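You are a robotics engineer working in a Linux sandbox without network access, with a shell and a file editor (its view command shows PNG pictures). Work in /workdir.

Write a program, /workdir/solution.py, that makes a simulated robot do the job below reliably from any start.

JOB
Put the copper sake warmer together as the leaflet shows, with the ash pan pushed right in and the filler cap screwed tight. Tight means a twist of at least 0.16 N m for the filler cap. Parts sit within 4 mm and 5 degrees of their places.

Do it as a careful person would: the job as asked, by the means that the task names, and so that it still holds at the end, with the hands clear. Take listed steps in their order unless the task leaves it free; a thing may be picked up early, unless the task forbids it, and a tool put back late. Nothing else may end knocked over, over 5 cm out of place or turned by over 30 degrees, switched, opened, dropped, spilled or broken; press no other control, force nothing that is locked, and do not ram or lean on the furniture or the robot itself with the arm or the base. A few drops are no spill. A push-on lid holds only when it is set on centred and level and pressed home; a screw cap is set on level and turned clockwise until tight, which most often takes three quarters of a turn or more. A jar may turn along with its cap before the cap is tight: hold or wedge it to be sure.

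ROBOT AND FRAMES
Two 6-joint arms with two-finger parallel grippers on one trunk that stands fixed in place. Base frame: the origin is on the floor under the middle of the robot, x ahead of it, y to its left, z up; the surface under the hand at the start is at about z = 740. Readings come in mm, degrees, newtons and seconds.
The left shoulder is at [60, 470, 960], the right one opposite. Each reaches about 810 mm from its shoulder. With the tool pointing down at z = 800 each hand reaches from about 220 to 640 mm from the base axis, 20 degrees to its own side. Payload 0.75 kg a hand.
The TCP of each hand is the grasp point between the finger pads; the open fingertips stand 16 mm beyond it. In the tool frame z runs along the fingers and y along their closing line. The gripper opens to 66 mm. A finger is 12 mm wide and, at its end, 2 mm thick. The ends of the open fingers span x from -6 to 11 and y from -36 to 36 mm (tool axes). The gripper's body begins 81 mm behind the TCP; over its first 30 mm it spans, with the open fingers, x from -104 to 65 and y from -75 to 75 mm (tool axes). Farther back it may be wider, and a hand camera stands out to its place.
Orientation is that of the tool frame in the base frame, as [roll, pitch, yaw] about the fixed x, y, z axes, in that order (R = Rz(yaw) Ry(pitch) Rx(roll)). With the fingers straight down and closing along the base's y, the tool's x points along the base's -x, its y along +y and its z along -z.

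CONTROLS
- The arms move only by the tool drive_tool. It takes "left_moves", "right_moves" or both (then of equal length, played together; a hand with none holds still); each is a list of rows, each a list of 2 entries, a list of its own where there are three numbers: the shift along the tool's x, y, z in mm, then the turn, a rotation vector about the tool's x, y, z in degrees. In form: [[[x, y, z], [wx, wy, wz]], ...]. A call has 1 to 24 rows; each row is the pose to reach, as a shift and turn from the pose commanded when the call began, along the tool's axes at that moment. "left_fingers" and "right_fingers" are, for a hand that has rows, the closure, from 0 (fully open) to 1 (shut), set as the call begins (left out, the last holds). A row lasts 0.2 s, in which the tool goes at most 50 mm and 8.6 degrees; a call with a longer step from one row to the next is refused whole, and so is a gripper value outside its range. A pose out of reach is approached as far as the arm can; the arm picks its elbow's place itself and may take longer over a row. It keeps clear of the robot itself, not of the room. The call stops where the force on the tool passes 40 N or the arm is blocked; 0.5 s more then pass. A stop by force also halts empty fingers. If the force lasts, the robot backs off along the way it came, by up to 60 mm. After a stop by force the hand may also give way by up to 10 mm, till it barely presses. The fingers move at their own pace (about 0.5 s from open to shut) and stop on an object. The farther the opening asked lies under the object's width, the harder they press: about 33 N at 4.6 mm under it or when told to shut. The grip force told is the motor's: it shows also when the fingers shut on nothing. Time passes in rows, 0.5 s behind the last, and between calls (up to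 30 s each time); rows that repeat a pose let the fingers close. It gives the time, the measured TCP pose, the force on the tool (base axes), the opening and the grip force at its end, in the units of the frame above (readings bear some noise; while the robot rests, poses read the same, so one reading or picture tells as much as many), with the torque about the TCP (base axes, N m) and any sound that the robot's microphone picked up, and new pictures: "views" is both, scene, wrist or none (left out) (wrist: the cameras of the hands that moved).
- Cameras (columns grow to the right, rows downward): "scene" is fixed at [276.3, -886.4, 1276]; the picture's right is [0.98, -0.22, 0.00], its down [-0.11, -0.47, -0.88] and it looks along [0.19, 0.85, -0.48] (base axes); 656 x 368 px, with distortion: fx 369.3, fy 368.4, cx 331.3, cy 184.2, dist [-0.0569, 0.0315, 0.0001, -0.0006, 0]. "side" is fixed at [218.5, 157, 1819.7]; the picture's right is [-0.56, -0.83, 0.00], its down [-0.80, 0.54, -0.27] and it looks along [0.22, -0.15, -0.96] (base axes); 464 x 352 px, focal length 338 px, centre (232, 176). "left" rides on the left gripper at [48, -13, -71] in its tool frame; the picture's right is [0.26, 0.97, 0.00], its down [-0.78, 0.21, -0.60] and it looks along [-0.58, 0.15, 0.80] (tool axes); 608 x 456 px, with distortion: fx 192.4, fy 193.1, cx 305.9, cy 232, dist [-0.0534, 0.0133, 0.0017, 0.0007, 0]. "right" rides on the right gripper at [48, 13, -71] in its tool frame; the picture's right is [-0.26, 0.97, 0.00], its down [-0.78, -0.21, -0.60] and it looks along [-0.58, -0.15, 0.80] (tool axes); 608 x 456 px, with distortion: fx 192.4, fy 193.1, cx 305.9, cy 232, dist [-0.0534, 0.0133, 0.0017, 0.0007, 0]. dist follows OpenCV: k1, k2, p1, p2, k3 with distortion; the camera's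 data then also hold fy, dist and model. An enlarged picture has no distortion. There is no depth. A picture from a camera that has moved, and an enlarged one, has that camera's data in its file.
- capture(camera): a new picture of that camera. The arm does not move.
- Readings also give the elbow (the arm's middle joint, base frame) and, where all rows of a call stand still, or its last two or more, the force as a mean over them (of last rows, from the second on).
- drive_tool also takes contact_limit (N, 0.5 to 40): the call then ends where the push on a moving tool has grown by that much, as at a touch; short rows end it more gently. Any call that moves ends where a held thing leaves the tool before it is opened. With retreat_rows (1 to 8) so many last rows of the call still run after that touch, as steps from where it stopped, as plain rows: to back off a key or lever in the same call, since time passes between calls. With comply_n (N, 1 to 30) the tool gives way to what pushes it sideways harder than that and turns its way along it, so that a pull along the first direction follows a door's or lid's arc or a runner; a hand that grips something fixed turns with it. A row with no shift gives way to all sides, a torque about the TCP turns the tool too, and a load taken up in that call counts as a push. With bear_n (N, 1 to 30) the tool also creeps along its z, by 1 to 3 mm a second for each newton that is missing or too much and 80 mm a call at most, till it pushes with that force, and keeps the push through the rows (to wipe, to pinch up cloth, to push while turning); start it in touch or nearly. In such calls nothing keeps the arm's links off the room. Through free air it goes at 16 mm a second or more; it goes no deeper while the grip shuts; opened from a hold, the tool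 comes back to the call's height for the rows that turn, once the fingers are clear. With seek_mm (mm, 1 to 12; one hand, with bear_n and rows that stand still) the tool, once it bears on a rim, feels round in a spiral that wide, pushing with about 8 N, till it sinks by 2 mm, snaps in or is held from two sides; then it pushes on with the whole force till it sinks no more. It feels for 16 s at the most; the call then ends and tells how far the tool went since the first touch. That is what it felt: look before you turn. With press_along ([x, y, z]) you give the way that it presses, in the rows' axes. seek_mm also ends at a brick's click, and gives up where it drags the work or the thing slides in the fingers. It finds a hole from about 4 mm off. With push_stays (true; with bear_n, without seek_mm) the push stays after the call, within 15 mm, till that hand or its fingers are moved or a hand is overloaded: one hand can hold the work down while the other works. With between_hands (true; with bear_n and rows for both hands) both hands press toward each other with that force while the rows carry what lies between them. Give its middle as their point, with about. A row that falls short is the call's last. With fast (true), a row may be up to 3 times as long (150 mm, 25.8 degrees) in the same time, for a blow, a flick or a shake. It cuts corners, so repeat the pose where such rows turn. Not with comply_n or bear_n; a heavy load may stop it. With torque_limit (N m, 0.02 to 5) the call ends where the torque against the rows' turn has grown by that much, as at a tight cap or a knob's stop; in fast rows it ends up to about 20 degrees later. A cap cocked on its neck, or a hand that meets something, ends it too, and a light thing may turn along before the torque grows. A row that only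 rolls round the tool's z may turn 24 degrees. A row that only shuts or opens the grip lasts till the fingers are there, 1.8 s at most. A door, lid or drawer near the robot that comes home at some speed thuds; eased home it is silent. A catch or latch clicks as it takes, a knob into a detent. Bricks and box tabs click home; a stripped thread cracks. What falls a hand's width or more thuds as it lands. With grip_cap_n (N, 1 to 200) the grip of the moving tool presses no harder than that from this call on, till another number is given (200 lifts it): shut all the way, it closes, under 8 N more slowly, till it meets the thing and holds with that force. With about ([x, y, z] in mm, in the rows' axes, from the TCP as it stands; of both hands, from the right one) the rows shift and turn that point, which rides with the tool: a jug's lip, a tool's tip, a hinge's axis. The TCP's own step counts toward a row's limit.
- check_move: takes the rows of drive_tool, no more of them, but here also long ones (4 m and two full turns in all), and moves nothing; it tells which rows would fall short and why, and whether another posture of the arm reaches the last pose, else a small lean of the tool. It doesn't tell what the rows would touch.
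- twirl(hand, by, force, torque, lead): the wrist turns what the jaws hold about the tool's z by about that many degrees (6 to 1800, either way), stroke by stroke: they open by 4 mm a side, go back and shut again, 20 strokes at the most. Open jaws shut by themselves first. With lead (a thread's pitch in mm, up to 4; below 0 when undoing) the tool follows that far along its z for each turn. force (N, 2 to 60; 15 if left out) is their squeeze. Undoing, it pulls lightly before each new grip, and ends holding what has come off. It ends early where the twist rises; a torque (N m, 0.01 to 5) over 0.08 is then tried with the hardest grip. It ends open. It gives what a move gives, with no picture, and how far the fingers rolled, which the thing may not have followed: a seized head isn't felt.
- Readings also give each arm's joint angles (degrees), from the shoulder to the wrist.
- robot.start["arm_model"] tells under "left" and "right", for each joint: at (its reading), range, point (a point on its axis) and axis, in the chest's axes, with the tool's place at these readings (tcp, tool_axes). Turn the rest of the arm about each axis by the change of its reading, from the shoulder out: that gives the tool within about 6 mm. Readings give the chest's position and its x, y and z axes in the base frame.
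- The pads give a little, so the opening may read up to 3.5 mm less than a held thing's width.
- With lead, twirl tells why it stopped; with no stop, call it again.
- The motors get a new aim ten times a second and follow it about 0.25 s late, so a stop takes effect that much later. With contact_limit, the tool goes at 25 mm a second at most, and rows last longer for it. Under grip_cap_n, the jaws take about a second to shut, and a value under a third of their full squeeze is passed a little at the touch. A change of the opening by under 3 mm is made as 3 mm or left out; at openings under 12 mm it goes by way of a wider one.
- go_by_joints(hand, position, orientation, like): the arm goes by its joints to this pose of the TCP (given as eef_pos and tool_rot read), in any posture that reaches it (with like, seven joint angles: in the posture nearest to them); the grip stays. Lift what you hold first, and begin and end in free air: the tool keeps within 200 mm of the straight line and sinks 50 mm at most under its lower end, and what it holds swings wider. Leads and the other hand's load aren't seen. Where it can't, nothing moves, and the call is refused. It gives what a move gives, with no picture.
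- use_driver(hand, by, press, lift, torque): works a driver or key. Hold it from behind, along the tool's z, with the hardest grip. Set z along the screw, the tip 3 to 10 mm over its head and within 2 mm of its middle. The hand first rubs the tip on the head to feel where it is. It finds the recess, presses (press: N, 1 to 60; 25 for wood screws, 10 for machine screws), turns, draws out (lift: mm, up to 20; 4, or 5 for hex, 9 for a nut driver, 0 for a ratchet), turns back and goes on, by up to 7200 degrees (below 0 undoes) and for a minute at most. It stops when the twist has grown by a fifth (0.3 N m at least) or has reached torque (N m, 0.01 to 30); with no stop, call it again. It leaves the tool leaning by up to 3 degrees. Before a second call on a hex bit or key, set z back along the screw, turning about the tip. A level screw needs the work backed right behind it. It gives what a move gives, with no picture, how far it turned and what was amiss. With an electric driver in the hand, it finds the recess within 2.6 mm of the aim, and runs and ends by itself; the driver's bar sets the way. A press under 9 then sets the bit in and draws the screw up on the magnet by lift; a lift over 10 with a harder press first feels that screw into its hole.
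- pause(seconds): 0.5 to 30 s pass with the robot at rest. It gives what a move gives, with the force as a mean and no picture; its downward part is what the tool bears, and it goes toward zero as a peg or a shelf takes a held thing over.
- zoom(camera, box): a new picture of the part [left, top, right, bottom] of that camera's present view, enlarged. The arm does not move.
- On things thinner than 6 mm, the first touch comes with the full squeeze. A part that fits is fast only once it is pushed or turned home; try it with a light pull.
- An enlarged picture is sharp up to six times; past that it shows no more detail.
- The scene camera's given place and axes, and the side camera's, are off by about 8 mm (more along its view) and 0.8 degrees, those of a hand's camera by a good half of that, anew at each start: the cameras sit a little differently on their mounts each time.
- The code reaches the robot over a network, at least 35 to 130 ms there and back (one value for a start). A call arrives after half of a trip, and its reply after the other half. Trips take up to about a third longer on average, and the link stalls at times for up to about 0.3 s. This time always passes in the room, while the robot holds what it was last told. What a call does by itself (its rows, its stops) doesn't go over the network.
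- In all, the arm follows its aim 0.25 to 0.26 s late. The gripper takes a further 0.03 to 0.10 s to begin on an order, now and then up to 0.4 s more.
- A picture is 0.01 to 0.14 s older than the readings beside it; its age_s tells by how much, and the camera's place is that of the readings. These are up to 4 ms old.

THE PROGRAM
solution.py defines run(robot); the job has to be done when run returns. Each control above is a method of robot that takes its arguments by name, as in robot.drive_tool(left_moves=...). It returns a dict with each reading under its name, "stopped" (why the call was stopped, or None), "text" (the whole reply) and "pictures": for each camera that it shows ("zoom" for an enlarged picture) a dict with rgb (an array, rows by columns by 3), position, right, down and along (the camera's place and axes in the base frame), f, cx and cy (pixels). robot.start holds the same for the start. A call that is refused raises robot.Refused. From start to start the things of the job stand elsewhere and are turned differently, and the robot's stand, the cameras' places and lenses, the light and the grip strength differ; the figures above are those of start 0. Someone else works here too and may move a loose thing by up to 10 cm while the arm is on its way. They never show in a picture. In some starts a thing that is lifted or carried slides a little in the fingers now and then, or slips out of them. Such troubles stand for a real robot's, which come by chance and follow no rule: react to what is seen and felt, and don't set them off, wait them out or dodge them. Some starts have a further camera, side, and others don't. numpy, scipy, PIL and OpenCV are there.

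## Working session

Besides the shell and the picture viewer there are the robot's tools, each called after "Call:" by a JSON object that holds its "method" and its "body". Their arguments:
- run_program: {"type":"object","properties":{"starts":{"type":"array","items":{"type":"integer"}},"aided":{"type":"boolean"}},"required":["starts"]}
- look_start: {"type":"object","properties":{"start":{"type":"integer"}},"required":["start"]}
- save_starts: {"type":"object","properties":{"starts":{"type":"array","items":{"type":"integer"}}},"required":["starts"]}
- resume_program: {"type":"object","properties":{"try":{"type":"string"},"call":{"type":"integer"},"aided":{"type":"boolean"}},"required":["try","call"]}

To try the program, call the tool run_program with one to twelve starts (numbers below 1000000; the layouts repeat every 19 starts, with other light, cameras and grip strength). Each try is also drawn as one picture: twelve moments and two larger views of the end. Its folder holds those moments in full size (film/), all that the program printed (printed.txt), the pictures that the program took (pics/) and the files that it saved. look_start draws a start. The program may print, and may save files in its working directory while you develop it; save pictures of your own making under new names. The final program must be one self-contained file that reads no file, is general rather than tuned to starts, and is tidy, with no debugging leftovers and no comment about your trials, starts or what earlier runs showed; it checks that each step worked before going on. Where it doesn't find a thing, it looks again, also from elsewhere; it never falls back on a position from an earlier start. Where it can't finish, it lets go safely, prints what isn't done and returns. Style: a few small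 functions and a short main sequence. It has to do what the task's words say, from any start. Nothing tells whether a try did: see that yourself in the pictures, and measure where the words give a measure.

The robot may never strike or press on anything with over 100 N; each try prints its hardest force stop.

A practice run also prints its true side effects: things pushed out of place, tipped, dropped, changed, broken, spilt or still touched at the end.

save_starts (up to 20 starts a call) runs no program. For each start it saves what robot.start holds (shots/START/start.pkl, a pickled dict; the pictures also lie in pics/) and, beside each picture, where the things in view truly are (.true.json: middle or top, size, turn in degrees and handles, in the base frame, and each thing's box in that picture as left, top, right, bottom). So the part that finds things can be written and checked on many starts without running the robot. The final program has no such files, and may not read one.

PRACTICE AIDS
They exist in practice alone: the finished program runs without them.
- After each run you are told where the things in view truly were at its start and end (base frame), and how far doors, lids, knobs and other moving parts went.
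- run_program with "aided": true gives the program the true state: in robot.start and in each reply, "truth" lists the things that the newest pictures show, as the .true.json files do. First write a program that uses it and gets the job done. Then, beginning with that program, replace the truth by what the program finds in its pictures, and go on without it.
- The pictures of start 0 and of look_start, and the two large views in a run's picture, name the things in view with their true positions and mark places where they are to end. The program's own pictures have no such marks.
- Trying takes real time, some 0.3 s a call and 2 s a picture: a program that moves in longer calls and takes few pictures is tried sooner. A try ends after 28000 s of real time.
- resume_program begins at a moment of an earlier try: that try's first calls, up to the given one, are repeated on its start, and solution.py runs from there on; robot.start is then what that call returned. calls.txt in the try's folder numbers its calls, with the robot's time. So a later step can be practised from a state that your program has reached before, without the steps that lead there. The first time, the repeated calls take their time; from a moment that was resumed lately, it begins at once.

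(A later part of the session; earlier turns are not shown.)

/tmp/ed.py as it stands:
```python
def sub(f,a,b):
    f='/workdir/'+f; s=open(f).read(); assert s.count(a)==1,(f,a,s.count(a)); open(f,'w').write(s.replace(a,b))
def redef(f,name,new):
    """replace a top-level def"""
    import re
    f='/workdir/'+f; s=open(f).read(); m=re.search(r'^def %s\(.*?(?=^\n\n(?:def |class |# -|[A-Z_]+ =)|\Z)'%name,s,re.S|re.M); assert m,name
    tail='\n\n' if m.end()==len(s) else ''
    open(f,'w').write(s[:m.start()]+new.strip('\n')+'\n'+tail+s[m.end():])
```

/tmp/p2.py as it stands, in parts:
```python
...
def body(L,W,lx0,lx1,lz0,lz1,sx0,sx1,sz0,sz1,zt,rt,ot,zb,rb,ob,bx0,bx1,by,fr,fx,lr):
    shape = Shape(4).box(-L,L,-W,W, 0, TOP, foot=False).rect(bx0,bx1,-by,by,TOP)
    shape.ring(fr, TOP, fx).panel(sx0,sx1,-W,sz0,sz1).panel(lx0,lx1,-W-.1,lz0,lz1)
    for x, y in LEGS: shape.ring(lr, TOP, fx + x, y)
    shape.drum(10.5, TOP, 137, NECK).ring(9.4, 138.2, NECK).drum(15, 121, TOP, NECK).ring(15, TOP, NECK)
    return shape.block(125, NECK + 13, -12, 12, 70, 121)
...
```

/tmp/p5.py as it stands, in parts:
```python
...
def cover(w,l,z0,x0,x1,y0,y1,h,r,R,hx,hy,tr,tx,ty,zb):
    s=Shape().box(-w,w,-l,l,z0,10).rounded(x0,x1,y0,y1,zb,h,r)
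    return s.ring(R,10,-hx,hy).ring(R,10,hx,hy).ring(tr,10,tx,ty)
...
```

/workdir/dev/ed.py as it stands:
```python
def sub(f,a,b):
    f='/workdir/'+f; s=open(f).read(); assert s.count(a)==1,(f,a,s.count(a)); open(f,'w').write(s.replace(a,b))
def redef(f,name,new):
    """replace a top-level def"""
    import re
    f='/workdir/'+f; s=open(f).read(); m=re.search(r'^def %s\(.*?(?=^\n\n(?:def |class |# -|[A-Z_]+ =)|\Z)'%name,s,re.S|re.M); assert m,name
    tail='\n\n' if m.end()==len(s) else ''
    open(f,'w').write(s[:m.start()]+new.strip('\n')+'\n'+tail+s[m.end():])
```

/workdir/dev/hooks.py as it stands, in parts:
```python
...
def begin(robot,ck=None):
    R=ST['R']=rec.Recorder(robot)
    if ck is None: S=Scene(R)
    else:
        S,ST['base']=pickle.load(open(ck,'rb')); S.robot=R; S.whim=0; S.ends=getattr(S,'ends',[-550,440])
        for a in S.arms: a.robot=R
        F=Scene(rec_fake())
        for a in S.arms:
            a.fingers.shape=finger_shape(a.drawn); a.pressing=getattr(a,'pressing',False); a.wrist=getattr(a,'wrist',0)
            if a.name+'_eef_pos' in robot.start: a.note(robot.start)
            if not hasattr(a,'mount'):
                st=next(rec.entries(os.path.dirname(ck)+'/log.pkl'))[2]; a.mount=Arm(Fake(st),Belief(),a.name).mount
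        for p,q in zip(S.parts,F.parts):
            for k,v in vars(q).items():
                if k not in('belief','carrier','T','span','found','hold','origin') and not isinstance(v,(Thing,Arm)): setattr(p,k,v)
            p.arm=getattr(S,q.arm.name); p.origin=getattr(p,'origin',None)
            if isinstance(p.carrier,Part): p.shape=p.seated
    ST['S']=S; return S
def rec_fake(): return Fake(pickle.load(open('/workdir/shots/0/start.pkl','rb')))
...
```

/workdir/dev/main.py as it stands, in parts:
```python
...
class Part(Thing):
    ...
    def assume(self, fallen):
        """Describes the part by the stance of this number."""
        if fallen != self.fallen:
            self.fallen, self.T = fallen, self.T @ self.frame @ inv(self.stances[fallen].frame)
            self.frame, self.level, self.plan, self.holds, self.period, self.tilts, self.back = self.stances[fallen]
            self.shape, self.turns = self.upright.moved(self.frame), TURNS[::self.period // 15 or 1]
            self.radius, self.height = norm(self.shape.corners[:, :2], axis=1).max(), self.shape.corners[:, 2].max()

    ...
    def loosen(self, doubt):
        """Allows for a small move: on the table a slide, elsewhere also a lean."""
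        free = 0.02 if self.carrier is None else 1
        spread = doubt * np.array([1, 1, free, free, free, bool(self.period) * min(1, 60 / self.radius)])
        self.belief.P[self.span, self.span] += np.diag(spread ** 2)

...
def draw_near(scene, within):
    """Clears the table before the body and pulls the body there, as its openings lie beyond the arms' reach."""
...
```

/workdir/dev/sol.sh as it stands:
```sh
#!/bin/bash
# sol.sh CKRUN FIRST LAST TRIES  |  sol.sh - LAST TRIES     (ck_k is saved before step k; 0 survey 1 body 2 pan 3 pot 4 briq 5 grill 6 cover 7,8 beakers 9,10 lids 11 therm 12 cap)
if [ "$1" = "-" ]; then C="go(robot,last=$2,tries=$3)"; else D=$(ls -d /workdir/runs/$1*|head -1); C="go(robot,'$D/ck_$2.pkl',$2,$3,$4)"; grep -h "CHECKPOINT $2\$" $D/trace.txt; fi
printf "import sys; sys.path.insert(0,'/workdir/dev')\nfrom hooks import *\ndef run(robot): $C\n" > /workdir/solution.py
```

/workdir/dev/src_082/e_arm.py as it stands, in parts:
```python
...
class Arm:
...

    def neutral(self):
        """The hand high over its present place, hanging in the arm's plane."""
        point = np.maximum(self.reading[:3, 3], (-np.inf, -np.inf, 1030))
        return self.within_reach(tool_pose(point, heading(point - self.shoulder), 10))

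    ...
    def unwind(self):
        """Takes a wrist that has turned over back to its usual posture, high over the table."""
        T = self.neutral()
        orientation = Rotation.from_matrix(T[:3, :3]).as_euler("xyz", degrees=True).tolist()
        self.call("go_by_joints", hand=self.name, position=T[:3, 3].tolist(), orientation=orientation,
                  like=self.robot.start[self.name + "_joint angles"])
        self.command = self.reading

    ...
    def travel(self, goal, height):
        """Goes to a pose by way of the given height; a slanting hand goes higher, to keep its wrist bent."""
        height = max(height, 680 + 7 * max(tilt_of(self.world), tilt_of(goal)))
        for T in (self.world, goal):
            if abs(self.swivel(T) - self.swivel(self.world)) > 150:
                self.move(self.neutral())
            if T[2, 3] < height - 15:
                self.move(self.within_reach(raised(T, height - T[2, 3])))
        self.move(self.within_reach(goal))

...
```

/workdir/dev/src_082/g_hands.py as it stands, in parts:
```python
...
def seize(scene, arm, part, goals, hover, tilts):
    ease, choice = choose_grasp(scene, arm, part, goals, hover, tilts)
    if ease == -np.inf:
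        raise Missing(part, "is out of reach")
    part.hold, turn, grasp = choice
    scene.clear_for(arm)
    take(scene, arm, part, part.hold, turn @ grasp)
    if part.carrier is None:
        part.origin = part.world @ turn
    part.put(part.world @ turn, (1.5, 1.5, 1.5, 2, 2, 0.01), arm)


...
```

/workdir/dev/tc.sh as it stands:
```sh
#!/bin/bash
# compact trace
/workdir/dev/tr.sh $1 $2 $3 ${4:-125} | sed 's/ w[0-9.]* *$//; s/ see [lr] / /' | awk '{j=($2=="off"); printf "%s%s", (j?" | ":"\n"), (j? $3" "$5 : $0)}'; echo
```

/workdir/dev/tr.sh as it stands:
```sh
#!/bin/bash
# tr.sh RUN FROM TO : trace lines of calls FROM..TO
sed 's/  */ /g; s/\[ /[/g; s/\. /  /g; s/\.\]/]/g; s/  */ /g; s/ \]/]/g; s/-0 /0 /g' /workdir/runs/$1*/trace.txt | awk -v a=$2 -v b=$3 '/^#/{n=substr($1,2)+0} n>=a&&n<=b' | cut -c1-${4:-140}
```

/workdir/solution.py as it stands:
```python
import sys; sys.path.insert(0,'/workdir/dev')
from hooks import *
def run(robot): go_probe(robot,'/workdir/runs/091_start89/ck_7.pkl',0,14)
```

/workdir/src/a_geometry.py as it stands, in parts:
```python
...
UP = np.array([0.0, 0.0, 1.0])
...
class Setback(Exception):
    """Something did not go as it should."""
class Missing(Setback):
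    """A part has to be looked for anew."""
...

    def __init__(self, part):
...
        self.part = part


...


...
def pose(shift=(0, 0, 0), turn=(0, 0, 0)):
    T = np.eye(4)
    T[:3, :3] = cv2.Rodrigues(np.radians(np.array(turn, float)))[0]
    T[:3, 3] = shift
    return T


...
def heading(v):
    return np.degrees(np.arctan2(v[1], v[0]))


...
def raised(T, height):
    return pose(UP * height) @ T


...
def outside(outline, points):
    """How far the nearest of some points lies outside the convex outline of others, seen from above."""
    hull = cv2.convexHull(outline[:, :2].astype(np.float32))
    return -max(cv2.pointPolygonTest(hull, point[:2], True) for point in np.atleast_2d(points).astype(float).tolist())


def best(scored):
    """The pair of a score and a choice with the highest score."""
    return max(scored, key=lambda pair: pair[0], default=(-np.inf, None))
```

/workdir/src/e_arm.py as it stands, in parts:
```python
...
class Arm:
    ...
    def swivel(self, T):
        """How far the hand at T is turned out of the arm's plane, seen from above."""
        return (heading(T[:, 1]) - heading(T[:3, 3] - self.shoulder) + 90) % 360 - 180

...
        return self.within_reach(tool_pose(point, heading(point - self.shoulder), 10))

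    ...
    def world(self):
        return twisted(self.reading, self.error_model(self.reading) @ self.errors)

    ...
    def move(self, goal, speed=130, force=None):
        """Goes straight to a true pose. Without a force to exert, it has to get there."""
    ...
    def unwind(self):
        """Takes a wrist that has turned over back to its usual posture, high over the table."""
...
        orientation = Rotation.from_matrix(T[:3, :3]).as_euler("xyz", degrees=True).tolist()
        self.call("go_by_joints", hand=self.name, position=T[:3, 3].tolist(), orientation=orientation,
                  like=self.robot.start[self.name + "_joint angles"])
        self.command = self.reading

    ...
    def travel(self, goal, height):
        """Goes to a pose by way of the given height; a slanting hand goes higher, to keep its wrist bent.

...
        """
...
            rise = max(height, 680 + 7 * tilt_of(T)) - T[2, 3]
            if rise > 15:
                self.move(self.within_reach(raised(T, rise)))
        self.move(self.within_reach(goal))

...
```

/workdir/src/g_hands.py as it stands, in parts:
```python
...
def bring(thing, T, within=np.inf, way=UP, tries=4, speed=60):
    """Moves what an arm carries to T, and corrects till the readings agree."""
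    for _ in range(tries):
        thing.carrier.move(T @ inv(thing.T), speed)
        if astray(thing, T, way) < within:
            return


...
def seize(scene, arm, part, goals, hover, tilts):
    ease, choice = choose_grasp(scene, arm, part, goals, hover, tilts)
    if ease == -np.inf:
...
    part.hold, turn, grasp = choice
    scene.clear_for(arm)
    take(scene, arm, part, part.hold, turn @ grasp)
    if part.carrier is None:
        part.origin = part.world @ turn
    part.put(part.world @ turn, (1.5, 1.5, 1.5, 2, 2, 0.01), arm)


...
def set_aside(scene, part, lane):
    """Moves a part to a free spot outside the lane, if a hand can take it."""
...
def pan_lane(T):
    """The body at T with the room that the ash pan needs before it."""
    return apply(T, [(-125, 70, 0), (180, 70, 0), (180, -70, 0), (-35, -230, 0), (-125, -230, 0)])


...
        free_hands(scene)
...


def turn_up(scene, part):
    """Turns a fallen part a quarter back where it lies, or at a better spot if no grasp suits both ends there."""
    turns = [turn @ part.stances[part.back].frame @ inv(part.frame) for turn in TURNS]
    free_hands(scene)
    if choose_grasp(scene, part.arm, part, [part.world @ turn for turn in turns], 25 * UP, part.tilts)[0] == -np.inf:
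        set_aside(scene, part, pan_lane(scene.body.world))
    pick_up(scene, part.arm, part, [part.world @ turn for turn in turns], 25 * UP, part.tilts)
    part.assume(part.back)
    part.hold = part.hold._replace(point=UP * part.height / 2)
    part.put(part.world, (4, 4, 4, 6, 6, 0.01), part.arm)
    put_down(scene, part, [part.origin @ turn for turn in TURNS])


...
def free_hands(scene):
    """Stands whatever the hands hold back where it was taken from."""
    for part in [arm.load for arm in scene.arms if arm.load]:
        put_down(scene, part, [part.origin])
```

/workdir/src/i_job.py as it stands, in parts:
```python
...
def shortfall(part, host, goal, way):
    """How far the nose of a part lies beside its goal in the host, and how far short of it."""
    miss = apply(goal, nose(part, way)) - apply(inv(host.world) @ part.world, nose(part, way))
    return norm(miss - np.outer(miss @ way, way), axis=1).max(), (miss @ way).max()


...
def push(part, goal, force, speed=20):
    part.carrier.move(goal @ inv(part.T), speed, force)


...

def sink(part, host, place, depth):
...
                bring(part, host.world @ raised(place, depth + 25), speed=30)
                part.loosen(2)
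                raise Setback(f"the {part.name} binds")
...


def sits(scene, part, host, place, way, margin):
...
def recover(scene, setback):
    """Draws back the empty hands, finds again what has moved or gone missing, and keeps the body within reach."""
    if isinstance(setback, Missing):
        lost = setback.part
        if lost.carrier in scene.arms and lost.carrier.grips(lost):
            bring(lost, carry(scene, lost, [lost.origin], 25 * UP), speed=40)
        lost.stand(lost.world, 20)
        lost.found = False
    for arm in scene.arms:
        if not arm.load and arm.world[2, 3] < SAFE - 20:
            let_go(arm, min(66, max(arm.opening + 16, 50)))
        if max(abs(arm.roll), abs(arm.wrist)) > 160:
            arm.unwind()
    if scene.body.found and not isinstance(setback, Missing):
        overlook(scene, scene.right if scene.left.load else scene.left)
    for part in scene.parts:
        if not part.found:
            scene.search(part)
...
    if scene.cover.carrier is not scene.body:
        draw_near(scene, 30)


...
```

```bash
cd /workdir/dev; cat > _e.py <<'E'
from ed import *
redef("src/i_job.py","sink",'''
def sink(part, host, place, depth):
    """Lowers a part whose nose is in. Where it catches it is swayed; if that does not help, it is drawn out again."""
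    outward = heading(part.world[:3, 3] - part.carrier.shoulder)
    sways = [pose(turn=UP * (outward + 90 * k))[:3, 0] for k in range(1, 9)]
    for height in np.linspace(-2, depth - 16, int(depth / 22) + 1)[::-1]:
        goal = raised(place, height)
        push(part, host.world @ goal, -UP, 30)
        while shortfall(part, host, goal, -UP)[1] > 7:
            if not sways:
                bring(part, host.world @ raised(place, depth + 25), speed=30)
                part.loosen(2)
                raise Setback(f"the {part.name} binds")
            side = sways.pop()
            push(part, pose(2.5 * side + 2 * UP) @ host.world @ goal, 1.5 * side - 2 * UP, 10)
''')
sub("src/e_arm.py",'''    def neutral(self):
        """The hand high over its present place, hanging in the arm's plane."""
        point = np.maximum(self.reading[:3, 3], (-np.inf, -np.inf, 1030))
''','''    def neutral(self, T):
        """The hand high over the pose T, hanging in the arm's plane."""
        point = np.maximum(T[:3, 3], (-np.inf, -np.inf, 1030))
''')
sub("src/e_arm.py","T = self.neutral()","T = self.neutral(self.reading)")
sub("src/e_arm.py",'''        """Goes to a pose by way of the given height; a slanting hand goes higher, to keep its wrist bent."""
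        for T in (self.world, goal):
            if abs(self.swivel(T) - self.swivel(self.world)) > 150:
                self.move(self.neutral())
''','''        """Goes to a pose by way of the given height; a slanting hand goes higher, to keep its wrist bent.

        A wide turn passes through the neutral poses, as the shorter way round may lead into the last joint's stop.
        """
        start = self.world
        turn = self.swivel(goal) - self.swivel(start)
        sweep = heading(goal[:3, 3] - self.shoulder) - heading(start[:3, 3] - self.shoulder)
        for T in (start, goal):
            if T is goal and max(abs(turn), abs(turn + sweep)) > 150:
                self.move(self.neutral(start))
                self.move(self.neutral(goal))
''')
sub("src/a_geometry.py",'''    """A part has to be looked for anew."""

    def __init__(self, part, reason="is not where it was"):
        super().__init__(f"the {part.name} {reason}")
        self.part = part
''','''    """A part has to be looked for anew."""
    reason = "is not where it was"

    def __init__(self, part):
        super().__init__(f"the {part.name} {self.reason}")
        self.part = part


class Unreachable(Missing):
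    """There is no way to take a part where it seems to be."""
    reason = "is out of reach"
''')
sub("src/g_hands.py",'raise Missing(part, "is out of reach")','raise Unreachable(part)')
sub("src/g_hands.py",'''def turn_up(''','''def make_room(scene, part):
    """Moves the nearest loose neighbour away from a part."""
    loose = [other for other in scene.parts[1:] if other is not part and other.carrier is None and not other.foot]
    nearness, neighbour = best((-outside(part.corners, other.corners), other) for other in loose)
    if nearness > -70:
        free_hands(scene)
        set_aside(scene, neighbour, np.vstack([pan_lane(scene.body.world), part.corners]))


def turn_up(''')
sub("src/i_job.py",'''    if scene.cover.carrier is not scene.body:
        draw_near(scene, 30)
''','''    if isinstance(setback, Unreachable):
        make_room(scene, setback.part)
    if scene.cover.carrier is not scene.body:
        draw_near(scene, 30)
''')
E
python3 _e.py; grep -n "Missing(" ../src/*.py | cut -c1-120
```

```text
../src/a_geometry.py:27:class Missing(Setback):
../src/e_arm.py:155:                raise Missing(self.load)
../src/f_cell.py:180:            raise Missing(thing)
```

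```bash
cd /workdir/dev; cat > _e.py <<'E'
from ed import *
sub("dev/hooks.py","""        for p,q in zip(S.parts,F.parts):
""","""        for p,q in zip(S.parts,F.parts):
            fallen=getattr(p,'fallen',0)
""")
sub("dev/hooks.py","""            if isinstance(p.carrier,Part): p.shape=p.seated
""","""            T=p.T; p.assume(fallen); p.T=T
            if isinstance(p.carrier,Part): p.shape=p.seated
""")
E
python3 _e.py; cd ..; dev/sol.sh 091_start92 5 7 8
```

```text
#414 CHECKPOINT 5
```

Call:
{"method": "resume_program", "body": {"try": "091_start92", "call": 414}}

```text
start 92: the program ran to its end; ended at 958 s after 174 calls; force stops 0; side effects: none; picture: runs/093_start92/film.png
truly, at the start (base frame, mm): copper warmer body middle [602.0, -95.0, 809.0], turned -71.0 degrees; ash pan middle [486.0, 143.0, 755.0], turned -83.0 degrees; iron fire pot middle [528.0, 336.0, 778.0], turned -104.0 degrees; charcoal briquette middle [527.0, 258.0, 763.0], turned -89.0 degrees; snack grill middle [649.0, 168.0, 772.0], turned -7.0 degrees; bath cover middle [463.0, -401.0, 757.0], turned -79.0 degrees; tin beaker middle [618.0, -319.0, 798.0], turned -87.0 degrees; beaker lid middle [420.0, -146.0, 754.0], turned -75.0 degrees; tin beaker middle [675.0, -391.0, 798.0], turned -82.0 degrees; beaker lid middle [319.0, -110.0, 754.0], turned -98.0 degrees; sake thermometer middle [629.0, 354.0, 786.0], turned -90.0 degrees; filler cap middle [410.0, 7.0, 749.0], turned -79.0 degrees
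truly, at the end (base frame, mm): copper warmer body middle [464.0, -18.0, 809.0], turned -119.0 degrees; ash pan middle [472.0, 91.0, 768.0], turned -119.0 degrees; iron fire pot middle [510.0, 70.0, 844.0], turned -132.0 degrees; charcoal briquette middle [510.0, 71.0, 875.0], turned -102.0 degrees; snack grill middle [512.0, 69.0, 882.0], turned 61.0 degrees; bath cover middle [452.0, -38.0, 876.0], turned -119.0 degrees; tin beaker middle [489.0, -21.0, 842.0], turned -57.0 degrees; beaker lid middle [398.0, -240.0, 754.0], turned -90.0 degrees; tin beaker middle [675.0, -391.0, 798.0], turned -82.0 degrees; beaker lid middle [260.0, -101.0, 754.0], turned -38.0 degrees; sake thermometer middle [629.0, 354.0, 786.0], turned -90.0 degrees; filler cap middle [281.0, -180.0, 749.0], turned -47.0 degrees
```

```bash
cd /workdir; dev/sol.sh 091_start95 2 5 8
```

```text
#150 CHECKPOINT 2
```

Call:
{"method": "resume_program", "body": {"try": "091_start95", "call": 150}}

```text
start 95: the program ran to its end; ended at 546 s after 204 calls; force stops 0; side effects: none; picture: runs/094_start95/film.png
truly, at the start (base frame, mm): copper warmer body middle [568.0, -74.0, 809.0], turned -84.0 degrees; ash pan middle [412.0, 155.0, 755.0], turned -95.0 degrees; iron fire pot middle [546.0, 289.0, 778.0], turned -104.0 degrees; charcoal briquette middle [412.0, 253.0, 763.0], turned -69.0 degrees; snack grill middle [594.0, 175.0, 772.0], turned 5.0 degrees; bath cover middle [380.0, -368.0, 757.0], turned -106.0 degrees; tin beaker middle [607.0, -323.0, 798.0], turned -64.0 degrees; beaker lid middle [387.0, -62.0, 754.0], turned -103.0 degrees; tin beaker middle [611.0, -430.0, 798.0], turned -95.0 degrees; beaker lid middle [411.0, -153.0, 754.0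], turned -59.0 degrees; sake thermometer middle [629.0, 354.0, 786.0], turned -90.0 degrees; filler cap middle [433.0, 33.0, 749.0], turned -89.0 degrees; sake warmer leaflet middle [803.0, -148.0, 873.0], turned -93.0 degrees
truly, at the end (base frame, mm): copper warmer body middle [455.0, -7.0, 809.0], turned -119.0 degrees; ash pan middle [464.0, 101.0, 768.0], turned -118.0 degrees; iron fire pot middle [504.0, 80.0, 844.0], turned -133.0 degrees; charcoal briquette middle [505.0, 79.0, 875.0], turned -134.0 degrees; snack grill middle [504.0, 80.0, 882.0], turned 61.0 degrees; bath cover middle [380.0, -368.0, 757.0], turned -106.0 degrees; tin beaker middle [607.0, -323.0, 798.0], turned -64.0 degrees; beaker lid middle [261.0, -100.0, 754.0], turned -28.0 degrees; tin beaker middle [611.0, -430.0, 798.0], turned -95.0 degrees; beaker lid middle [401.0, -241.0, 754.0], turned -74.0 degrees; sake thermometer middle [629.0, 354.0, 786.0], turned -90.0 degrees; filler cap middle [281.0, -178.0, 749.0], turned -29.0 degrees
Trying again, as the ash pan is out of reach.
Trying again, as the briquette is not where it was.
```

```bash
cd /workdir; dev/sol.sh 091_start89 7 12 8
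```

```text
#485 CHECKPOINT 7
```

Call:
{"method": "resume_program", "body": {"try": "091_start89", "call": 485}}

```text
start 89: the program ran to its end; ended at 1169 s after 229 calls; force stops 0; side effects: none; picture: runs/095_start89/film.png
truly, at the start (base frame, mm): copper warmer body middle [600.0, 62.0, 809.0], turned -99.0 degrees; ash pan middle [407.0, 211.0, 755.0], turned -106.0 degrees; iron fire pot middle [551.0, 380.0, 778.0], turned -80.0 degrees; charcoal briquette middle [458.0, 393.0, 763.0], turned -109.0 degrees; snack grill middle [671.0, 320.0, 772.0], turned 5.0 degrees; bath cover middle [391.0, -273.0, 757.0], turned -107.0 degrees; tin beaker middle [529.0, -249.0, 798.0], turned -103.0 degrees; beaker lid middle [371.0, 26.0, 754.0], turned -91.0 degrees; tin beaker middle [675.0, -197.0, 798.0], turned -88.0 degrees; beaker lid middle [372.0, -61.0, 754.0], turned -97.0 degrees; sake thermometer middle [629.0, 454.0, 786.0], turned -90.0 degrees; filler cap middle [429.0, 102.0, 749.0], turned -89.0 degrees
truly, at the end (base frame, mm): copper warmer body middle [460.0, 1.0, 809.0], turned -111.0 degrees; ash pan middle [453.0, 110.0, 768.0], turned -111.0 degrees; iron fire pot middle [496.0, 93.0, 844.0], turned 53.0 degrees; charcoal briquette middle [496.0, 92.0, 875.0], turned -132.0 degrees; snack grill middle [496.0, 94.0, 882.0], turned -111.0 degrees; bath cover middle [451.0, -22.0, 876.0], turned -111.0 degrees; tin beaker middle [484.0, 1.0, 842.0], turned -80.0 degrees; beaker lid middle [462.0, -62.0, 907.0], turned -112.0 degrees; tin beaker middle [462.0, -62.0, 842.0], turned -73.0 degrees; beaker lid middle [485.0, 1.0, 907.0], turned -82.0 degrees; sake thermometer middle [404.0, -44.0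, 841.0], turned -110.0 degrees; filler cap middle [410.0, -127.0, 876.0], turned -90.0 degrees
```

```bash
cd /workdir; rm -rf dev/src_096; cp -r src dev/src_096; awk 'length>120{print FILENAME": "FNR}' src/*.py; dev/sol.sh - 99 8; df -h /workdir | tail -1
```

```text
/dev/vda        252G   29G   54G  35% /
```

Call:
{"method": "run_program", "body": {"starts": [99,100,101,102,103,104,105,106,107,108,109,110]}}

```text
start 99: the program ran to its end; ended at 959 s after 667 calls; force stops 0; side effects: none; picture: runs/096_start99/film.png
truly, at the start (base frame, mm): copper warmer body middle [585.0, -84.0, 809.0], turned -96.0 degrees; ash pan middle [399.0, 166.0, 755.0], turned -66.0 degrees; iron fire pot middle [551.0, 287.0, 778.0], turned -85.0 degrees; charcoal briquette middle [395.0, 285.0, 763.0], turned -81.0 degrees; snack grill middle [715.0, 158.0, 772.0], turned 28.0 degrees; bath cover middle [446.0, -384.0, 757.0], turned -60.0 degrees; tin beaker middle [628.0, -295.0, 798.0], turned -101.0 degrees; beaker lid middle [399.0, -130.0, 754.0], turned -91.0 degrees; tin beaker middle [604.0, -397.0, 798.0], turned -63.0 degrees; beaker lid middle [434.0, -221.0, 754.0], turned -117.0 degrees; sake thermometer middle [629.0, 354.0, 786.0], turned -90.0 degrees; filler cap middle [406.0, -72.0, 749.0], turned -90.0 degrees
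truly, at the end (base frame, mm): copper warmer body middle [470.0, 10.0, 809.0], turned -119.0 degrees; ash pan middle [479.0, 118.0, 768.0], turned -119.0 degrees; iron fire pot middle [519.0, 96.0, 844.0], turned -115.0 degrees; charcoal briquette middle [518.0, 95.0, 875.0], turned -96.0 degrees; snack grill middle [520.0, 97.0, 882.0], turned 61.0 degrees; bath cover middle [459.0, -12.0, 876.0], turned -119.0 degrees; tin beaker middle [463.0, -53.0, 842.0], turned -69.0 degrees; beaker lid middle [463.0, -53.0, 907.0], turned -90.0 degrees; tin beaker middle [495.0, 6.0, 842.0], turned -19.0 degrees; beaker lid middle [495.0, 5.0, 907.0], turned -147.0 degrees; sake thermometer middle [410.0, -26.0, 841.0], turned -119.0 degrees; filler cap middle [403.0, -110.0, 876.0], turned -5.0 degrees
Trying again, as the filler cap is not where it was.

start 100: the program ran to its end; ended at 932 s after 600 calls; force stops 1, the hardest at 40 N; side effects: none; picture: runs/096_start100/film.png
truly, at the start (base frame, mm): copper warmer body middle [621.0, 45.0, 809.0], turned -67.0 degrees; ash pan middle [397.0, 182.0, 755.0], turned -94.0 degrees; iron fire pot middle [551.0, 448.0, 778.0], turned -78.0 degrees; charcoal briquette middle [541.0, 353.0, 763.0], turned -130.0 degrees; snack grill middle [648.0, 306.0, 772.0], turned 7.0 degrees; bath cover middle [392.0, -263.0, 757.0], turned -102.0 degrees; tin beaker middle [547.0, -174.0, 798.0], turned -61.0 degrees; beaker lid middle [420.0, -56.0, 754.0], turned -82.0 degrees; tin beaker middle [553.0, -326.0, 798.0], turned -54.0 degrees; beaker lid middle [421.0, -131.0, 754.0], turned -101.0 degrees; sake thermometer middle [629.0, 454.0, 786.0], turned -90.0 degrees; filler cap middle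 [394.0, 67.0, 749.0], turned -69.0 degrees
truly, at the end (base frame, mm): copper warmer body middle [471.0, -13.0, 809.0], turned -123.0 degrees; ash pan middle [487.0, 94.0, 768.0], turned -123.0 degrees; iron fire pot middle [525.0, 70.0, 844.0], turned -125.0 degrees; charcoal briquette middle [526.0, 69.0, 875.0], turned -162.0 degrees; snack grill middle [525.0, 69.0, 882.0], turned 57.0 degrees; bath cover middle [457.0, -35.0, 876.0], turned -123.0 degrees; tin beaker middle [494.0, -20.0, 842.0], turned -49.0 degrees; beaker lid middle [494.0, -20.0, 907.0], turned -87.0 degrees; tin beaker middle [459.0, -75.0, 842.0], turned -27.0 degrees; beaker lid middle [459.0, -75.0, 907.0], turned -133.0 degrees; sake thermometer middle [407.0, -46.0, 841.0], turned -122.0 degrees; filler cap middle [396.0, -129.0, 876.0], turned -82.0 degrees

start 101: the program ran to its end; ended at 874 s after 617 calls; force stops 0; side effects: none; picture: runs/096_start101/film.png
truly, at the start (base frame, mm): copper warmer body middle [582.0, -37.0, 809.0], turned -92.0 degrees; ash pan middle [407.0, 119.0, 755.0], turned -87.0 degrees; iron fire pot middle [551.0, 313.0, 778.0], turned -93.0 degrees; charcoal briquette middle [327.0, 209.0, 763.0], turned -96.0 degrees; snack grill middle [713.0, 226.0, 772.0], turned 39.0 degrees; bath cover middle [445.0, -347.0, 757.0], turned -86.0 degrees; tin beaker middle [581.0, -309.0, 798.0], turned -88.0 degrees; beaker lid middle [404.0, -93.0, 754.0], turned -82.0 degrees; tin beaker middle [562.0, -418.0, 798.0], turned -73.0 degrees; beaker lid middle [348.0, -190.0, 754.0], turned -69.0 degrees; sake thermometer middle [629.0, 354.0, 786.0], turned -90.0 degrees; filler cap middle [388.0, 26.0, 749.0],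 turned -73.0 degrees
truly, at the end (base frame, mm): copper warmer body middle [472.0, -11.0, 809.0], turned -117.0 degrees; ash pan middle [476.0, 98.0, 768.0], turned -117.0 degrees; iron fire pot middle [517.0, 77.0, 844.0], turned -118.0 degrees; charcoal briquette middle [517.0, 77.0, 875.0], turned -92.0 degrees; snack grill middle [517.0, 78.0, 882.0], turned 63.0 degrees; bath cover middle [461.0, -33.0, 876.0], turned -117.0 degrees; tin beaker middle [466.0, -74.0, 842.0], turned -57.0 degrees; beaker lid middle [466.0, -74.0, 907.0], turned -81.0 degrees; tin beaker middle [497.0, -13.0, 842.0], turned -25.0 degrees; beaker lid middle [497.0, -13.0, 907.0], turned -124.0 degrees; sake thermometer middle [412.0, -50.0, 841.0], turned -116.0 degrees; filler cap middle [410.0, -134.0, 876.0], turned 31.0 degrees

start 102: the program ran to its end; ended at 1010 s after 685 calls; force stops 0; side effects: none; picture: runs/096_start102/film.png
truly, at the start (base frame, mm): copper warmer body middle [628.0, 24.0, 809.0], turned -86.0 degrees; ash pan middle [410.0, 233.0, 755.0], turned -77.0 degrees; iron fire pot middle [553.0, 389.0, 778.0], turned -102.0 degrees; charcoal briquette middle [448.0, 407.0, 763.0], turned -58.0 degrees; snack grill middle [747.0, 316.0, 772.0], turned -14.0 degrees; bath cover middle [473.0, -297.0, 757.0], turned -78.0 degrees; tin beaker middle [644.0, -217.0, 798.0], turned -83.0 degrees; beaker lid middle [403.0, -40.0, 754.0], turned -76.0 degrees; tin beaker middle [595.0, -333.0, 798.0], turned -90.0 degrees; beaker lid middle [471.0, -136.0, 754.0], turned -98.0 degrees; sake thermometer middle [629.0, 454.0, 786.0], turned -90.0 degrees; filler cap middle [411.0, 94.0, 749.0], turned -70.0 degrees
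truly, at the end (base frame, mm): copper warmer body middle [470.0, 5.0, 809.0], turned -116.0 degrees; ash pan middle [473.0, 114.0, 768.0], turned -116.0 degrees; iron fire pot middle [513.0, 95.0, 844.0], turned -127.0 degrees; charcoal briquette middle [514.0, 94.0, 875.0], turned -83.0 degrees; snack grill middle [514.0, 95.0, 882.0], turned -116.0 degrees; bath cover middle [460.0, -17.0, 876.0], turned -116.0 degrees; tin beaker middle [496.0, 4.0, 842.0], turned -62.0 degrees; beaker lid middle [496.0, 4.0, 907.0], turned -71.0 degrees; tin beaker middle [469.0, -56.0, 842.0], turned -55.0 degrees; beaker lid middle [469.0, -57.0, 907.0], turned -92.0 degrees; sake thermometer middle [411.0, -34.0, 841.0], turned -115.0 degrees; filler cap middle [410.0, -119.0, 876.0], turned -3.0 degrees
Trying again, as the grill is not where it was.

start 103: the program ran to its end; ended at 952 s after 638 calls; force stops 0; side effects: none; picture: runs/096_start103/film.png
truly, at the start (base frame, mm): copper warmer body middle [648.0, -162.0, 809.0], turned -102.0 degrees; ash pan middle [421.0, 63.0, 755.0], turned -102.0 degrees; iron fire pot middle [523.0, 179.0, 778.0], turned -110.0 degrees; charcoal briquette middle [438.0, 230.0, 763.0], turned -87.0 degrees; snack grill middle [613.0, 108.0, 772.0], turned 4.0 degrees; bath cover middle [474.0, -460.0, 757.0], turned -97.0 degrees; tin beaker middle [645.0, -374.0, 798.0], turned -118.0 degrees; beaker lid middle [393.0, -246.0, 754.0], turned -125.0 degrees; tin beaker middle [603.0, -513.0, 798.0], turned -99.0 degrees; beaker lid middle [480.0, -321.0, 754.0], turned -70.0 degrees; sake thermometer middle [629.0, 254.0, 786.0], turned -90.0 degrees; filler cap middle [431.0, -85.0, 749.0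], turned -53.0 degrees
truly, at the end (base frame, mm): copper warmer body middle [452.0, -9.0, 809.0], turned -121.0 degrees; ash pan middle [465.0, 99.0, 768.0], turned -121.0 degrees; iron fire pot middle [503.0, 78.0, 844.0], turned -61.0 degrees; charcoal briquette middle [504.0, 77.0, 875.0], turned -104.0 degrees; snack grill middle [504.0, 76.0, 882.0], turned 59.0 degrees; bath cover middle [439.0, -30.0, 876.0], turned -121.0 degrees; tin beaker middle [476.0, -14.0, 842.0], turned -89.0 degrees; beaker lid middle [442.0, -71.0, 907.0], turned -113.0 degrees; tin beaker middle [442.0, -71.0, 842.0], turned -55.0 degrees; beaker lid middle [475.0, -15.0, 907.0], turned -35.0 degrees; sake thermometer middle [389.0, -43.0, 841.0], turned -122.0 degrees; filler cap middle [381.0, -127.0, 876.0], turned 25.0 degrees

start 104: the program ran to its end; ended at 899 s after 613 calls; force stops 0; side effects: none; picture: runs/096_start104/film.png
truly, at the start (base frame, mm): copper warmer body middle [570.0, -40.0, 809.0], turned -89.0 degrees; ash pan middle [446.0, 184.0, 755.0], turned -87.0 degrees; iron fire pot middle [544.0, 289.0, 778.0], turned -88.0 degrees; charcoal briquette middle [418.0, 310.0, 763.0], turned -64.0 degrees; snack grill middle [643.0, 192.0, 772.0], turned -3.0 degrees; bath cover middle [504.0, -390.0, 757.0], turned -94.0 degrees; tin beaker middle [630.0, -258.0, 798.0], turned -92.0 degrees; beaker lid middle [368.0, -43.0, 754.0], turned -89.0 degrees; tin beaker middle [643.0, -327.0, 798.0], turned -97.0 degrees; beaker lid middle [453.0, -188.0, 754.0], turned -101.0 degrees; sake thermometer middle [629.0, 354.0, 786.0], turned -90.0 degrees; filler cap middle [421.0, 61.0, 749.0], turned -90.0 degrees
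truly, at the end (base frame, mm): copper warmer body middle [472.0, -5.0, 809.0], turned -113.0 degrees; ash pan middle [471.0, 104.0, 768.0], turned -113.0 degrees; iron fire pot middle [511.0, 87.0, 844.0], turned -112.0 degrees; charcoal briquette middle [511.0, 87.0, 875.0], turned -72.0 degrees; snack grill middle [511.0, 87.0, 882.0], turned 66.0 degrees; bath cover middle [462.0, -28.0, 876.0], turned -113.0 degrees; tin beaker middle [497.0, -6.0, 842.0], turned -23.0 degrees; beaker lid middle [497.0, -6.0, 907.0], turned -96.0 degrees; tin beaker middle [470.0, -68.0, 842.0], turned -75.0 degrees; beaker lid middle [469.0, -68.0, 907.0], turned -95.0 degrees; sake thermometer middle [414.0, -47.0, 841.0], turned -113.0 degrees; filler cap middle [417.0, -131.0, 876.0], turned -38.0 degrees

start 105: the program ran to its end; ended at 1001 s after 644 calls; force stops 0; side effects: none; picture: runs/096_start105/film.png
truly, at the start (base frame, mm): copper warmer body middle [629.0, 63.0, 809.0], turned -77.0 degrees; ash pan middle [405.0, 217.0, 755.0], turned -55.0 degrees; iron fire pot middle [557.0, 391.0, 778.0], turned -78.0 degrees; charcoal briquette middle [378.0, 388.0, 763.0], turned -108.0 degrees; snack grill middle [638.0, 354.0, 772.0], turned 3.0 degrees; bath cover middle [417.0, -273.0, 757.0], turned -62.0 degrees; tin beaker middle [684.0, -155.0, 798.0], turned -124.0 degrees; beaker lid middle [347.0, 82.0, 754.0], turned -78.0 degrees; tin beaker middle [560.0, -307.0, 798.0], turned -102.0 degrees; beaker lid middle [462.0, -102.0, 754.0], turned -59.0 degrees; sake thermometer middle [629.0, 454.0, 786.0], turned -90.0 degrees; filler cap middle [483.0, 21.0, 749.0], turned -91.0 degrees
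truly, at the end (base frame, mm): copper warmer body middle [465.0, 4.0, 809.0], turned -110.0 degrees; ash pan middle [458.0, 112.0, 768.0], turned -110.0 degrees; iron fire pot middle [499.0, 98.0, 844.0], turned -101.0 degrees; charcoal briquette middle [498.0, 98.0, 875.0], turned -128.0 degrees; snack grill middle [500.0, 98.0, 882.0], turned 70.0 degrees; bath cover middle [458.0, -19.0, 876.0], turned -110.0 degrees; tin beaker middle [470.0, -57.0, 843.0], turned -123.0 degrees; beaker lid middle [468.0, -58.0, 908.0], turned 131.0 degrees; tin beaker middle [492.0, 5.0, 842.0], turned -71.0 degrees; beaker lid middle [492.0, 5.0, 907.0], turned -107.0 degrees; sake thermometer middle [411.0, -41.0, 841.0], turned -109.0 degrees; filler cap middle [418.0, -125.0, 876.0], turned -85.0 degrees
Trying again, as the beaker lid is not where it was.
Trying again, as the bath cover is not where it was.

start 106: the program ran to its end; ended at 1056 s after 672 calls; force stops 0; side effects: none; picture: runs/096_start106/film.png
truly, at the start (base frame, mm): copper warmer body middle [604.0, -87.0, 809.0], turned -88.0 degrees; ash pan middle [407.0, 101.0, 755.0], turned -57.0 degrees; iron fire pot middle [557.0, 296.0, 778.0], turned -68.0 degrees; charcoal briquette middle [540.0, 177.0, 763.0], turned -58.0 degrees; snack grill middle [706.0, 211.0, 772.0], turned -25.0 degrees; bath cover middle [426.0, -351.0, 757.0], turned -87.0 degrees; tin beaker middle [658.0, -325.0, 798.0], turned -107.0 degrees; beaker lid middle [388.0, -132.0, 754.0], turned -101.0 degrees; tin beaker middle [623.0, -432.0, 798.0], turned -54.0 degrees; beaker lid middle [475.0, -140.0, 754.0], turned -66.0 degrees; sake thermometer middle [629.0, 354.0, 786.0],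 turned -90.0 degrees; filler cap middle [404.0, -35.0, 749.0], turned -118.0 degrees
truly, at the end (base frame, mm): copper warmer body middle [463.0, -7.0, 809.0], turned -116.0 degrees; ash pan middle [467.0, 102.0, 768.0], turned -116.0 degrees; iron fire pot middle [508.0, 82.0, 844.0], turned -93.0 degrees; charcoal briquette middle [509.0, 82.0, 875.0], turned -9.0 degrees; snack grill middle [507.0, 82.0, 882.0], turned -116.0 degrees; bath cover middle [452.0, -29.0, 876.0], turned -116.0 degrees; tin beaker middle [459.0, -70.0, 842.0], turned -75.0 degrees; beaker lid middle [487.0, -10.0, 907.0], turned -157.0 degrees; tin beaker middle [487.0, -10.0, 842.0], turned -6.0 degrees; beaker lid middle [458.0, -70.0, 907.0], turned -49.0 degrees; sake thermometer middle [403.0, -46.0, 841.0], turned -116.0 degrees; filler cap middle [402.0, -130.0, 876.0], turned 21.0 degrees
Trying again, as the ash pan is not where it was.

start 107: the program ran to its end; ended at 1066 s after 682 calls; force stops 0; side effects: none; picture: runs/096_start107/film.png
truly, at the start (base frame, mm): copper warmer body middle [572.0, -37.0, 809.0], turned -85.0 degrees; ash pan middle [476.0, 184.0, 755.0], turned -97.0 degrees; iron fire pot middle [516.0, 319.0, 778.0], turned -81.0 degrees; charcoal briquette middle [347.0, 242.0, 763.0], turned -99.0 degrees; snack grill middle [729.0, 125.0, 772.0], turned 2.0 degrees; bath cover middle [449.0, -355.0, 757.0], turned -94.0 degrees; tin beaker middle [646.0, -295.0, 798.0], turned -91.0 degrees; beaker lid middle [412.0, -146.0, 754.0], turned -85.0 degrees; tin beaker middle [627.0, -449.0, 798.0], turned -109.0 degrees; beaker lid middle [373.0, -225.0, 754.0], turned -97.0 degrees; sake thermometer middle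 [629.0, 354.0, 786.0], turned -90.0 degrees; filler cap middle [394.0, -66.0, 749.0], turned -84.0 degrees
truly, at the end (base frame, mm): copper warmer body middle [451.0, 10.0, 809.0], turned -121.0 degrees; ash pan middle [465.0, 119.0, 768.0], turned -121.0 degrees; iron fire pot middle [502.0, 96.0, 844.0], turned -112.0 degrees; charcoal briquette middle [502.0, 96.0, 875.0], turned -114.0 degrees; snack grill middle [503.0, 96.0, 882.0], turned -121.0 degrees; bath cover middle [439.0, -10.0, 876.0], turned -121.0 degrees; tin beaker middle [442.0, -50.0, 842.0], turned -61.0 degrees; beaker lid middle [441.0, -51.0, 907.0], turned -87.0 degrees; tin beaker middle [475.0, 6.0, 842.0], turned -65.0 degrees; beaker lid middle [475.0, 6.0, 907.0], turned -143.0 degrees; sake thermometer middle [389.0, -23.0, 841.0], turned -121.0 degrees; filler cap middle [380.0, -107.0, 876.0], turned 28.0 degrees
Trying again, as the ash pan is not where it was.

start 108: the program ran to its end; ended at 1019 s after 674 calls; force stops 0; side effects: none; picture: runs/096_start108/film.png
truly, at the start (base frame, mm): copper warmer body middle [600.0, 62.0, 809.0], turned -99.0 degrees; ash pan middle [407.0, 211.0, 755.0], turned -106.0 degrees; iron fire pot middle [551.0, 380.0, 778.0], turned -80.0 degrees; charcoal briquette middle [458.0, 393.0, 763.0], turned -109.0 degrees; snack grill middle [671.0, 320.0, 772.0], turned 5.0 degrees; bath cover middle [391.0, -273.0, 757.0], turned -107.0 degrees; tin beaker middle [529.0, -249.0, 798.0], turned -103.0 degrees; beaker lid middle [371.0, 26.0, 754.0], turned -91.0 degrees; tin beaker middle [675.0, -197.0, 798.0], turned -88.0 degrees; beaker lid middle [372.0, -61.0, 754.0], turned -97.0 degrees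; sake thermometer middle [629.0, 454.0, 786.0], turned -90.0 degrees; filler cap middle [429.0, 102.0, 749.0], turned -89.0 degrees
truly, at the end (base frame, mm): copper warmer body middle [464.0, -33.0, 809.0], turned -109.0 degrees; ash pan middle [454.0, 75.0, 768.0], turned -109.0 degrees; iron fire pot middle [496.0, 61.0, 844.0], turned -114.0 degrees; charcoal briquette middle [495.0, 62.0, 875.0], turned -143.0 degrees; snack grill middle [497.0, 61.0, 882.0], turned -109.0 degrees; bath cover middle [456.0, -57.0, 876.0], turned -109.0 degrees; tin beaker middle [489.0, -33.0, 842.0], turned -92.0 degrees; beaker lid middle [467.0, -97.0, 907.0], turned -140.0 degrees; tin beaker middle [467.0, -96.0, 842.0], turned -76.0 degrees; beaker lid middle [490.0, -33.0, 907.0], turned -114.0 degrees; sake thermometer middle [410.0, -79.0, 841.0], turned -109.0 degrees; filler cap middle [419.0, -163.0, 876.0], turned -89.0 degrees
Trying again, as the beaker lid does not sit in its place.

start 109: the program ran to its end; ended at 1003 s after 673 calls; force stops 2, the hardest at 40 N; side effects: none; picture: runs/096_start109/film.png
truly, at the start (base frame, mm): copper warmer body middle [628.0, -80.0, 809.0], turned -77.0 degrees; ash pan middle [478.0, 185.0, 755.0], turned -71.0 degrees; iron fire pot middle [554.0, 313.0, 778.0], turned -72.0 degrees; charcoal briquette middle [327.0, 233.0, 763.0], turned -59.0 degrees; snack grill middle [690.0, 204.0, 772.0], turned 18.0 degrees; bath cover middle [423.0, -345.0, 757.0], turned -89.0 degrees; tin beaker middle [554.0, -303.0, 798.0], turned -82.0 degrees; beaker lid middle [377.0, -33.0, 754.0], turned -75.0 degrees; tin beaker middle [699.0, -417.0, 798.0], turned -123.0 degrees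; beaker lid middle [397.0, -132.0, 754.0], turned -68.0 degrees; sake thermometer middle [629.0, 354.0, 786.0], turned -90.0 degrees; filler cap middle [450.0, -5.0, 749.0], turned -107.0 degrees
truly, at the end (base frame, mm): copper warmer body middle [461.0, -19.0, 809.0], turned -117.0 degrees; ash pan middle [467.0, 90.0, 768.0], turned -117.0 degrees; iron fire pot middle [507.0, 70.0, 844.0], turned -98.0 degrees; charcoal briquette middle [508.0, 69.0, 875.0], turned -55.0 degrees; snack grill middle [507.0, 70.0, 882.0], turned 63.0 degrees; bath cover middle [450.0, -41.0, 876.0], turned -117.0 degrees; tin beaker middle [486.0, -21.0, 842.0], turned -52.0 degrees; beaker lid middle [486.0, -22.0, 907.0], turned -87.0 degrees; tin beaker middle [456.0, -80.0, 842.0], turned -75.0 degrees; beaker lid middle [455.0, -81.0, 907.0], turned -61.0 degrees; sake thermometer middle [401.0, -57.0, 841.0], turned -116.0 degrees; filler cap middle [399.0, -141.0, 876.0], turned -67.0 degrees
Trying again, as the hand does not get to the grill.

start 110: the program ran to its end; ended at 999 s after 625 calls; force stops 0; side effects: none; picture: runs/096_start110/film.png
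truly, at the start (base frame, mm): copper warmer body middle [580.0, -50.0, 809.0], turned -97.0 degrees; ash pan middle [397.0, 162.0, 755.0], turned -85.0 degrees; iron fire pot middle [545.0, 327.0, 778.0], turned -95.0 degrees; charcoal briquette middle [397.0, 256.0, 763.0], turned -96.0 degrees; snack grill middle [684.0, 188.0, 772.0], turned 5.0 degrees; bath cover middle [470.0, -400.0, 757.0], turned -52.0 degrees; tin beaker middle [716.0, -278.0, 798.0], turned -123.0 degrees; beaker lid middle [405.0, -149.0, 754.0], turned -116.0 degrees; tin beaker middle [647.0, -396.0, 798.0], turned -113.0 degrees; beaker lid middle [481.0, -255.0, 754.0], turned -78.0 degrees; sake thermometer middle [629.0, 354.0, 786.0], turned -90.0 degrees; filler cap middle [400.0, -59.0, 749.0], turned -88.0 degrees
truly, at the end (base frame, mm): copper warmer body middle [466.0, -29.0, 809.0], turned -117.0 degrees; ash pan middle [471.0, 80.0, 768.0], turned -117.0 degrees; iron fire pot middle [510.0, 61.0, 844.0], turned -123.0 degrees; charcoal briquette middle [510.0, 61.0, 875.0], turned -108.0 degrees; snack grill middle [511.0, 60.0, 882.0], turned 63.0 degrees; bath cover middle [455.0, -51.0, 876.0], turned -116.0 degrees; tin beaker middle [461.0, -91.0, 842.0], turned -87.0 degrees; beaker lid middle [460.0, -91.0, 907.0], turned -114.0 degrees; tin beaker middle [491.0, -31.0, 842.0], turned -65.0 degrees; beaker lid middle [491.0, -31.0, 907.0], turned -60.0 degrees; sake thermometer middle [406.0, -67.0, 841.0], turned -117.0 degrees; filler cap middle [404.0, -152.0, 876.0], turned 52.0 degrees
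Trying again, as the filler cap is not where it was.
```

```bash
cd /workdir; f(){ sed 's/  */ /g; s/\[ /[/g; s/\. / /g; s/\.\]/]/g; s/ (the readings.*//; s/; the commanded.*//' | cut -c1-140; }; for s in 100 109 108; do echo == $s; grep -E "SETBACK|STOP|SHORT|SOUND" runs/096_start$s/trace.txt | f; done; n=$(grep -m1 "SETBACK the hand" runs/096_start109/trace.txt | grep -o '^#[0-9]*' | tr -d '#'); dev/tc.sh 096_start109 $((n-10)) $n 100 | grep -v fingers; n=$(grep -m1 "SETBACK the beaker lid" runs/096_start108/trace.txt | grep -o '^#[0-9]*' | tr -d '#'); dev/tc.sh 096_start108 $((n-8)) $n 100 | grep -v "fingers\|body 0\|cover 0"; for d in runs/096_start*; do grep " spin 4 " $d/trace.txt | awk '{if($7>m)m=$7}END{printf "%s ",m}'; done
```

```text
== 100
#140 mv r [-120 -16 1] miss [108.6 11.9 -0.7 0.3 -0.2 22 ] F [-19 -16 1] w8.5 f10 STOP at 40 N
== 109
#126 mv r [-86 60 0] miss [74.8 -53.6 -0.2 -0.6 2.2 16.7] F [-25 -11 1] w8.6 f10 STOP at 40 N
#128 mv r [-90 66 2] miss [34.4 -27.7 -2.6 1 2 -0.6] F [-8 -3 1] w8.6 f10 STOP ed in row 11 (right hand): the arm was blocked
#250 mv l [10 -6 3] miss [-7.2 2.8 -3 -1.8 -0.3 0.5] F [6 -6 0] w15.2 f13 STOP at 40 N
#357 SETBACK the hand does not get to the grill
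== 108
#125 mv l [-76 -27 0] miss [31.4 21.5 0.6 0.3 -2.3 0.5] F [-8 4 -2] w8.4 f10 STOP ped in row 11 (left hand): the arm was blocked
#126 mv l [-108 -49 -1] miss [78.5 42.8 0.8 0.2 -3.4 2.1] F [-12 7 -1] w8.7 f10 STOP ped in row 10 (left hand): the arm was blocked
#143 mv l [-50 -30 -0] miss [24.2 12.9 -0.6 0.8 -2.5 -0.6] F [-1 -0 1] w8.1 f10 STOP pped in row 8 (left hand): the arm was blocked
#541 SETBACK the beaker lid does not sit in its place

#347 mv l [6 -2 -108] miss [-2.4 -3 -1.9 -0.2 0 -0.3] F [-3 1 3]
#348 grill 0.79 n352 [0.3 1.3 0.3 0.2 0 -0]
#349 mv l [2 4 -37] miss [1.7 -2 2.6 0 -0.4 0.2] F [-6 1 3]
#350 grill 0.87 n314 [-0.2 0.2 0.2 0 0 0]
#351 mv l [-4 3 -2] miss [1.1 0.7 2.4 0.1 -0.1 0.1] F [23 -4 -4]
#352 grill 0.86 n315 [0 0 0.3 0 0 -0]
#353 mv l [-3 0 -2] miss [-0.5 0.2 -2 -0.2 0 -0.2] F [17 -4 -4]
#354 grill 0.86 n317 [0 0.2 0.1 0 0 0]
#355 mv l [3 -12 -15] miss [2.6 2.8 -0.7 -0.1 -0.1 0] F [-24 5 3]
#356 mv l [-3 -3 1] miss [-2.7 0.2 -1.4 0.2 0.3 0.1] F [29 -4 -6]
#357 mv l [3 0 1] miss [1.1 -1.1 5.9 0.2 -0.4 0.1] F [-24 5 2]
#357 SETBACK the hand does not get to the grill
#357 recover

#533 mv r [0 -1 -7] miss [-0.6 -0.3 -3.4 -0.2 0.4 -0.1] F [2 2 6] w13.2 f2 
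#534 body hidden
#534 beaker lid 0.86 n123 [0.1 0 0 0 -0.1 -0] | 0.2 -6.8
#535 mv r [0 0 -2] miss [-0.6 0.3 1.7 -0.2 -0.1 0.1] F [12 11 2] w13.2 f1  | 0.6 1.7
#535 leave beaker lid beaker
#536 mv r [0 0 0] miss [-0.1 -0.1 0.1 0 0 -0] F [6 7 -2]
#537 grip 34 -> 34.2
#538 mv r [-7 -6 44] miss [-0.2 0.9 -0.4 0 0.1 -0] F [3 2 -6]
#539 beaker lid 0.77 n237 [0.1 0.8 3.6 0 -0.3 -0] | 0.7 3.5
#540 mv r [0 0 50] miss [0.1 -0.1 -6.6 0.1 0.2 -0] F [-6 -6 -6]
#541 beaker lid 0.62 n240 [-0.6 0.8 3.9 0.4 -0.6 -0] | 0.8 3.7
#541 LEFT beaker lid [-0.4 0.7 3.7 0.4 -0.5 0]
#541 SETBACK the beaker lid does not sit in its place
#541 recover
0.35 0.35 0.32 0.35 0.42 0.33 0.35 0.38 0.36 0.40 0.34 0.36 
```

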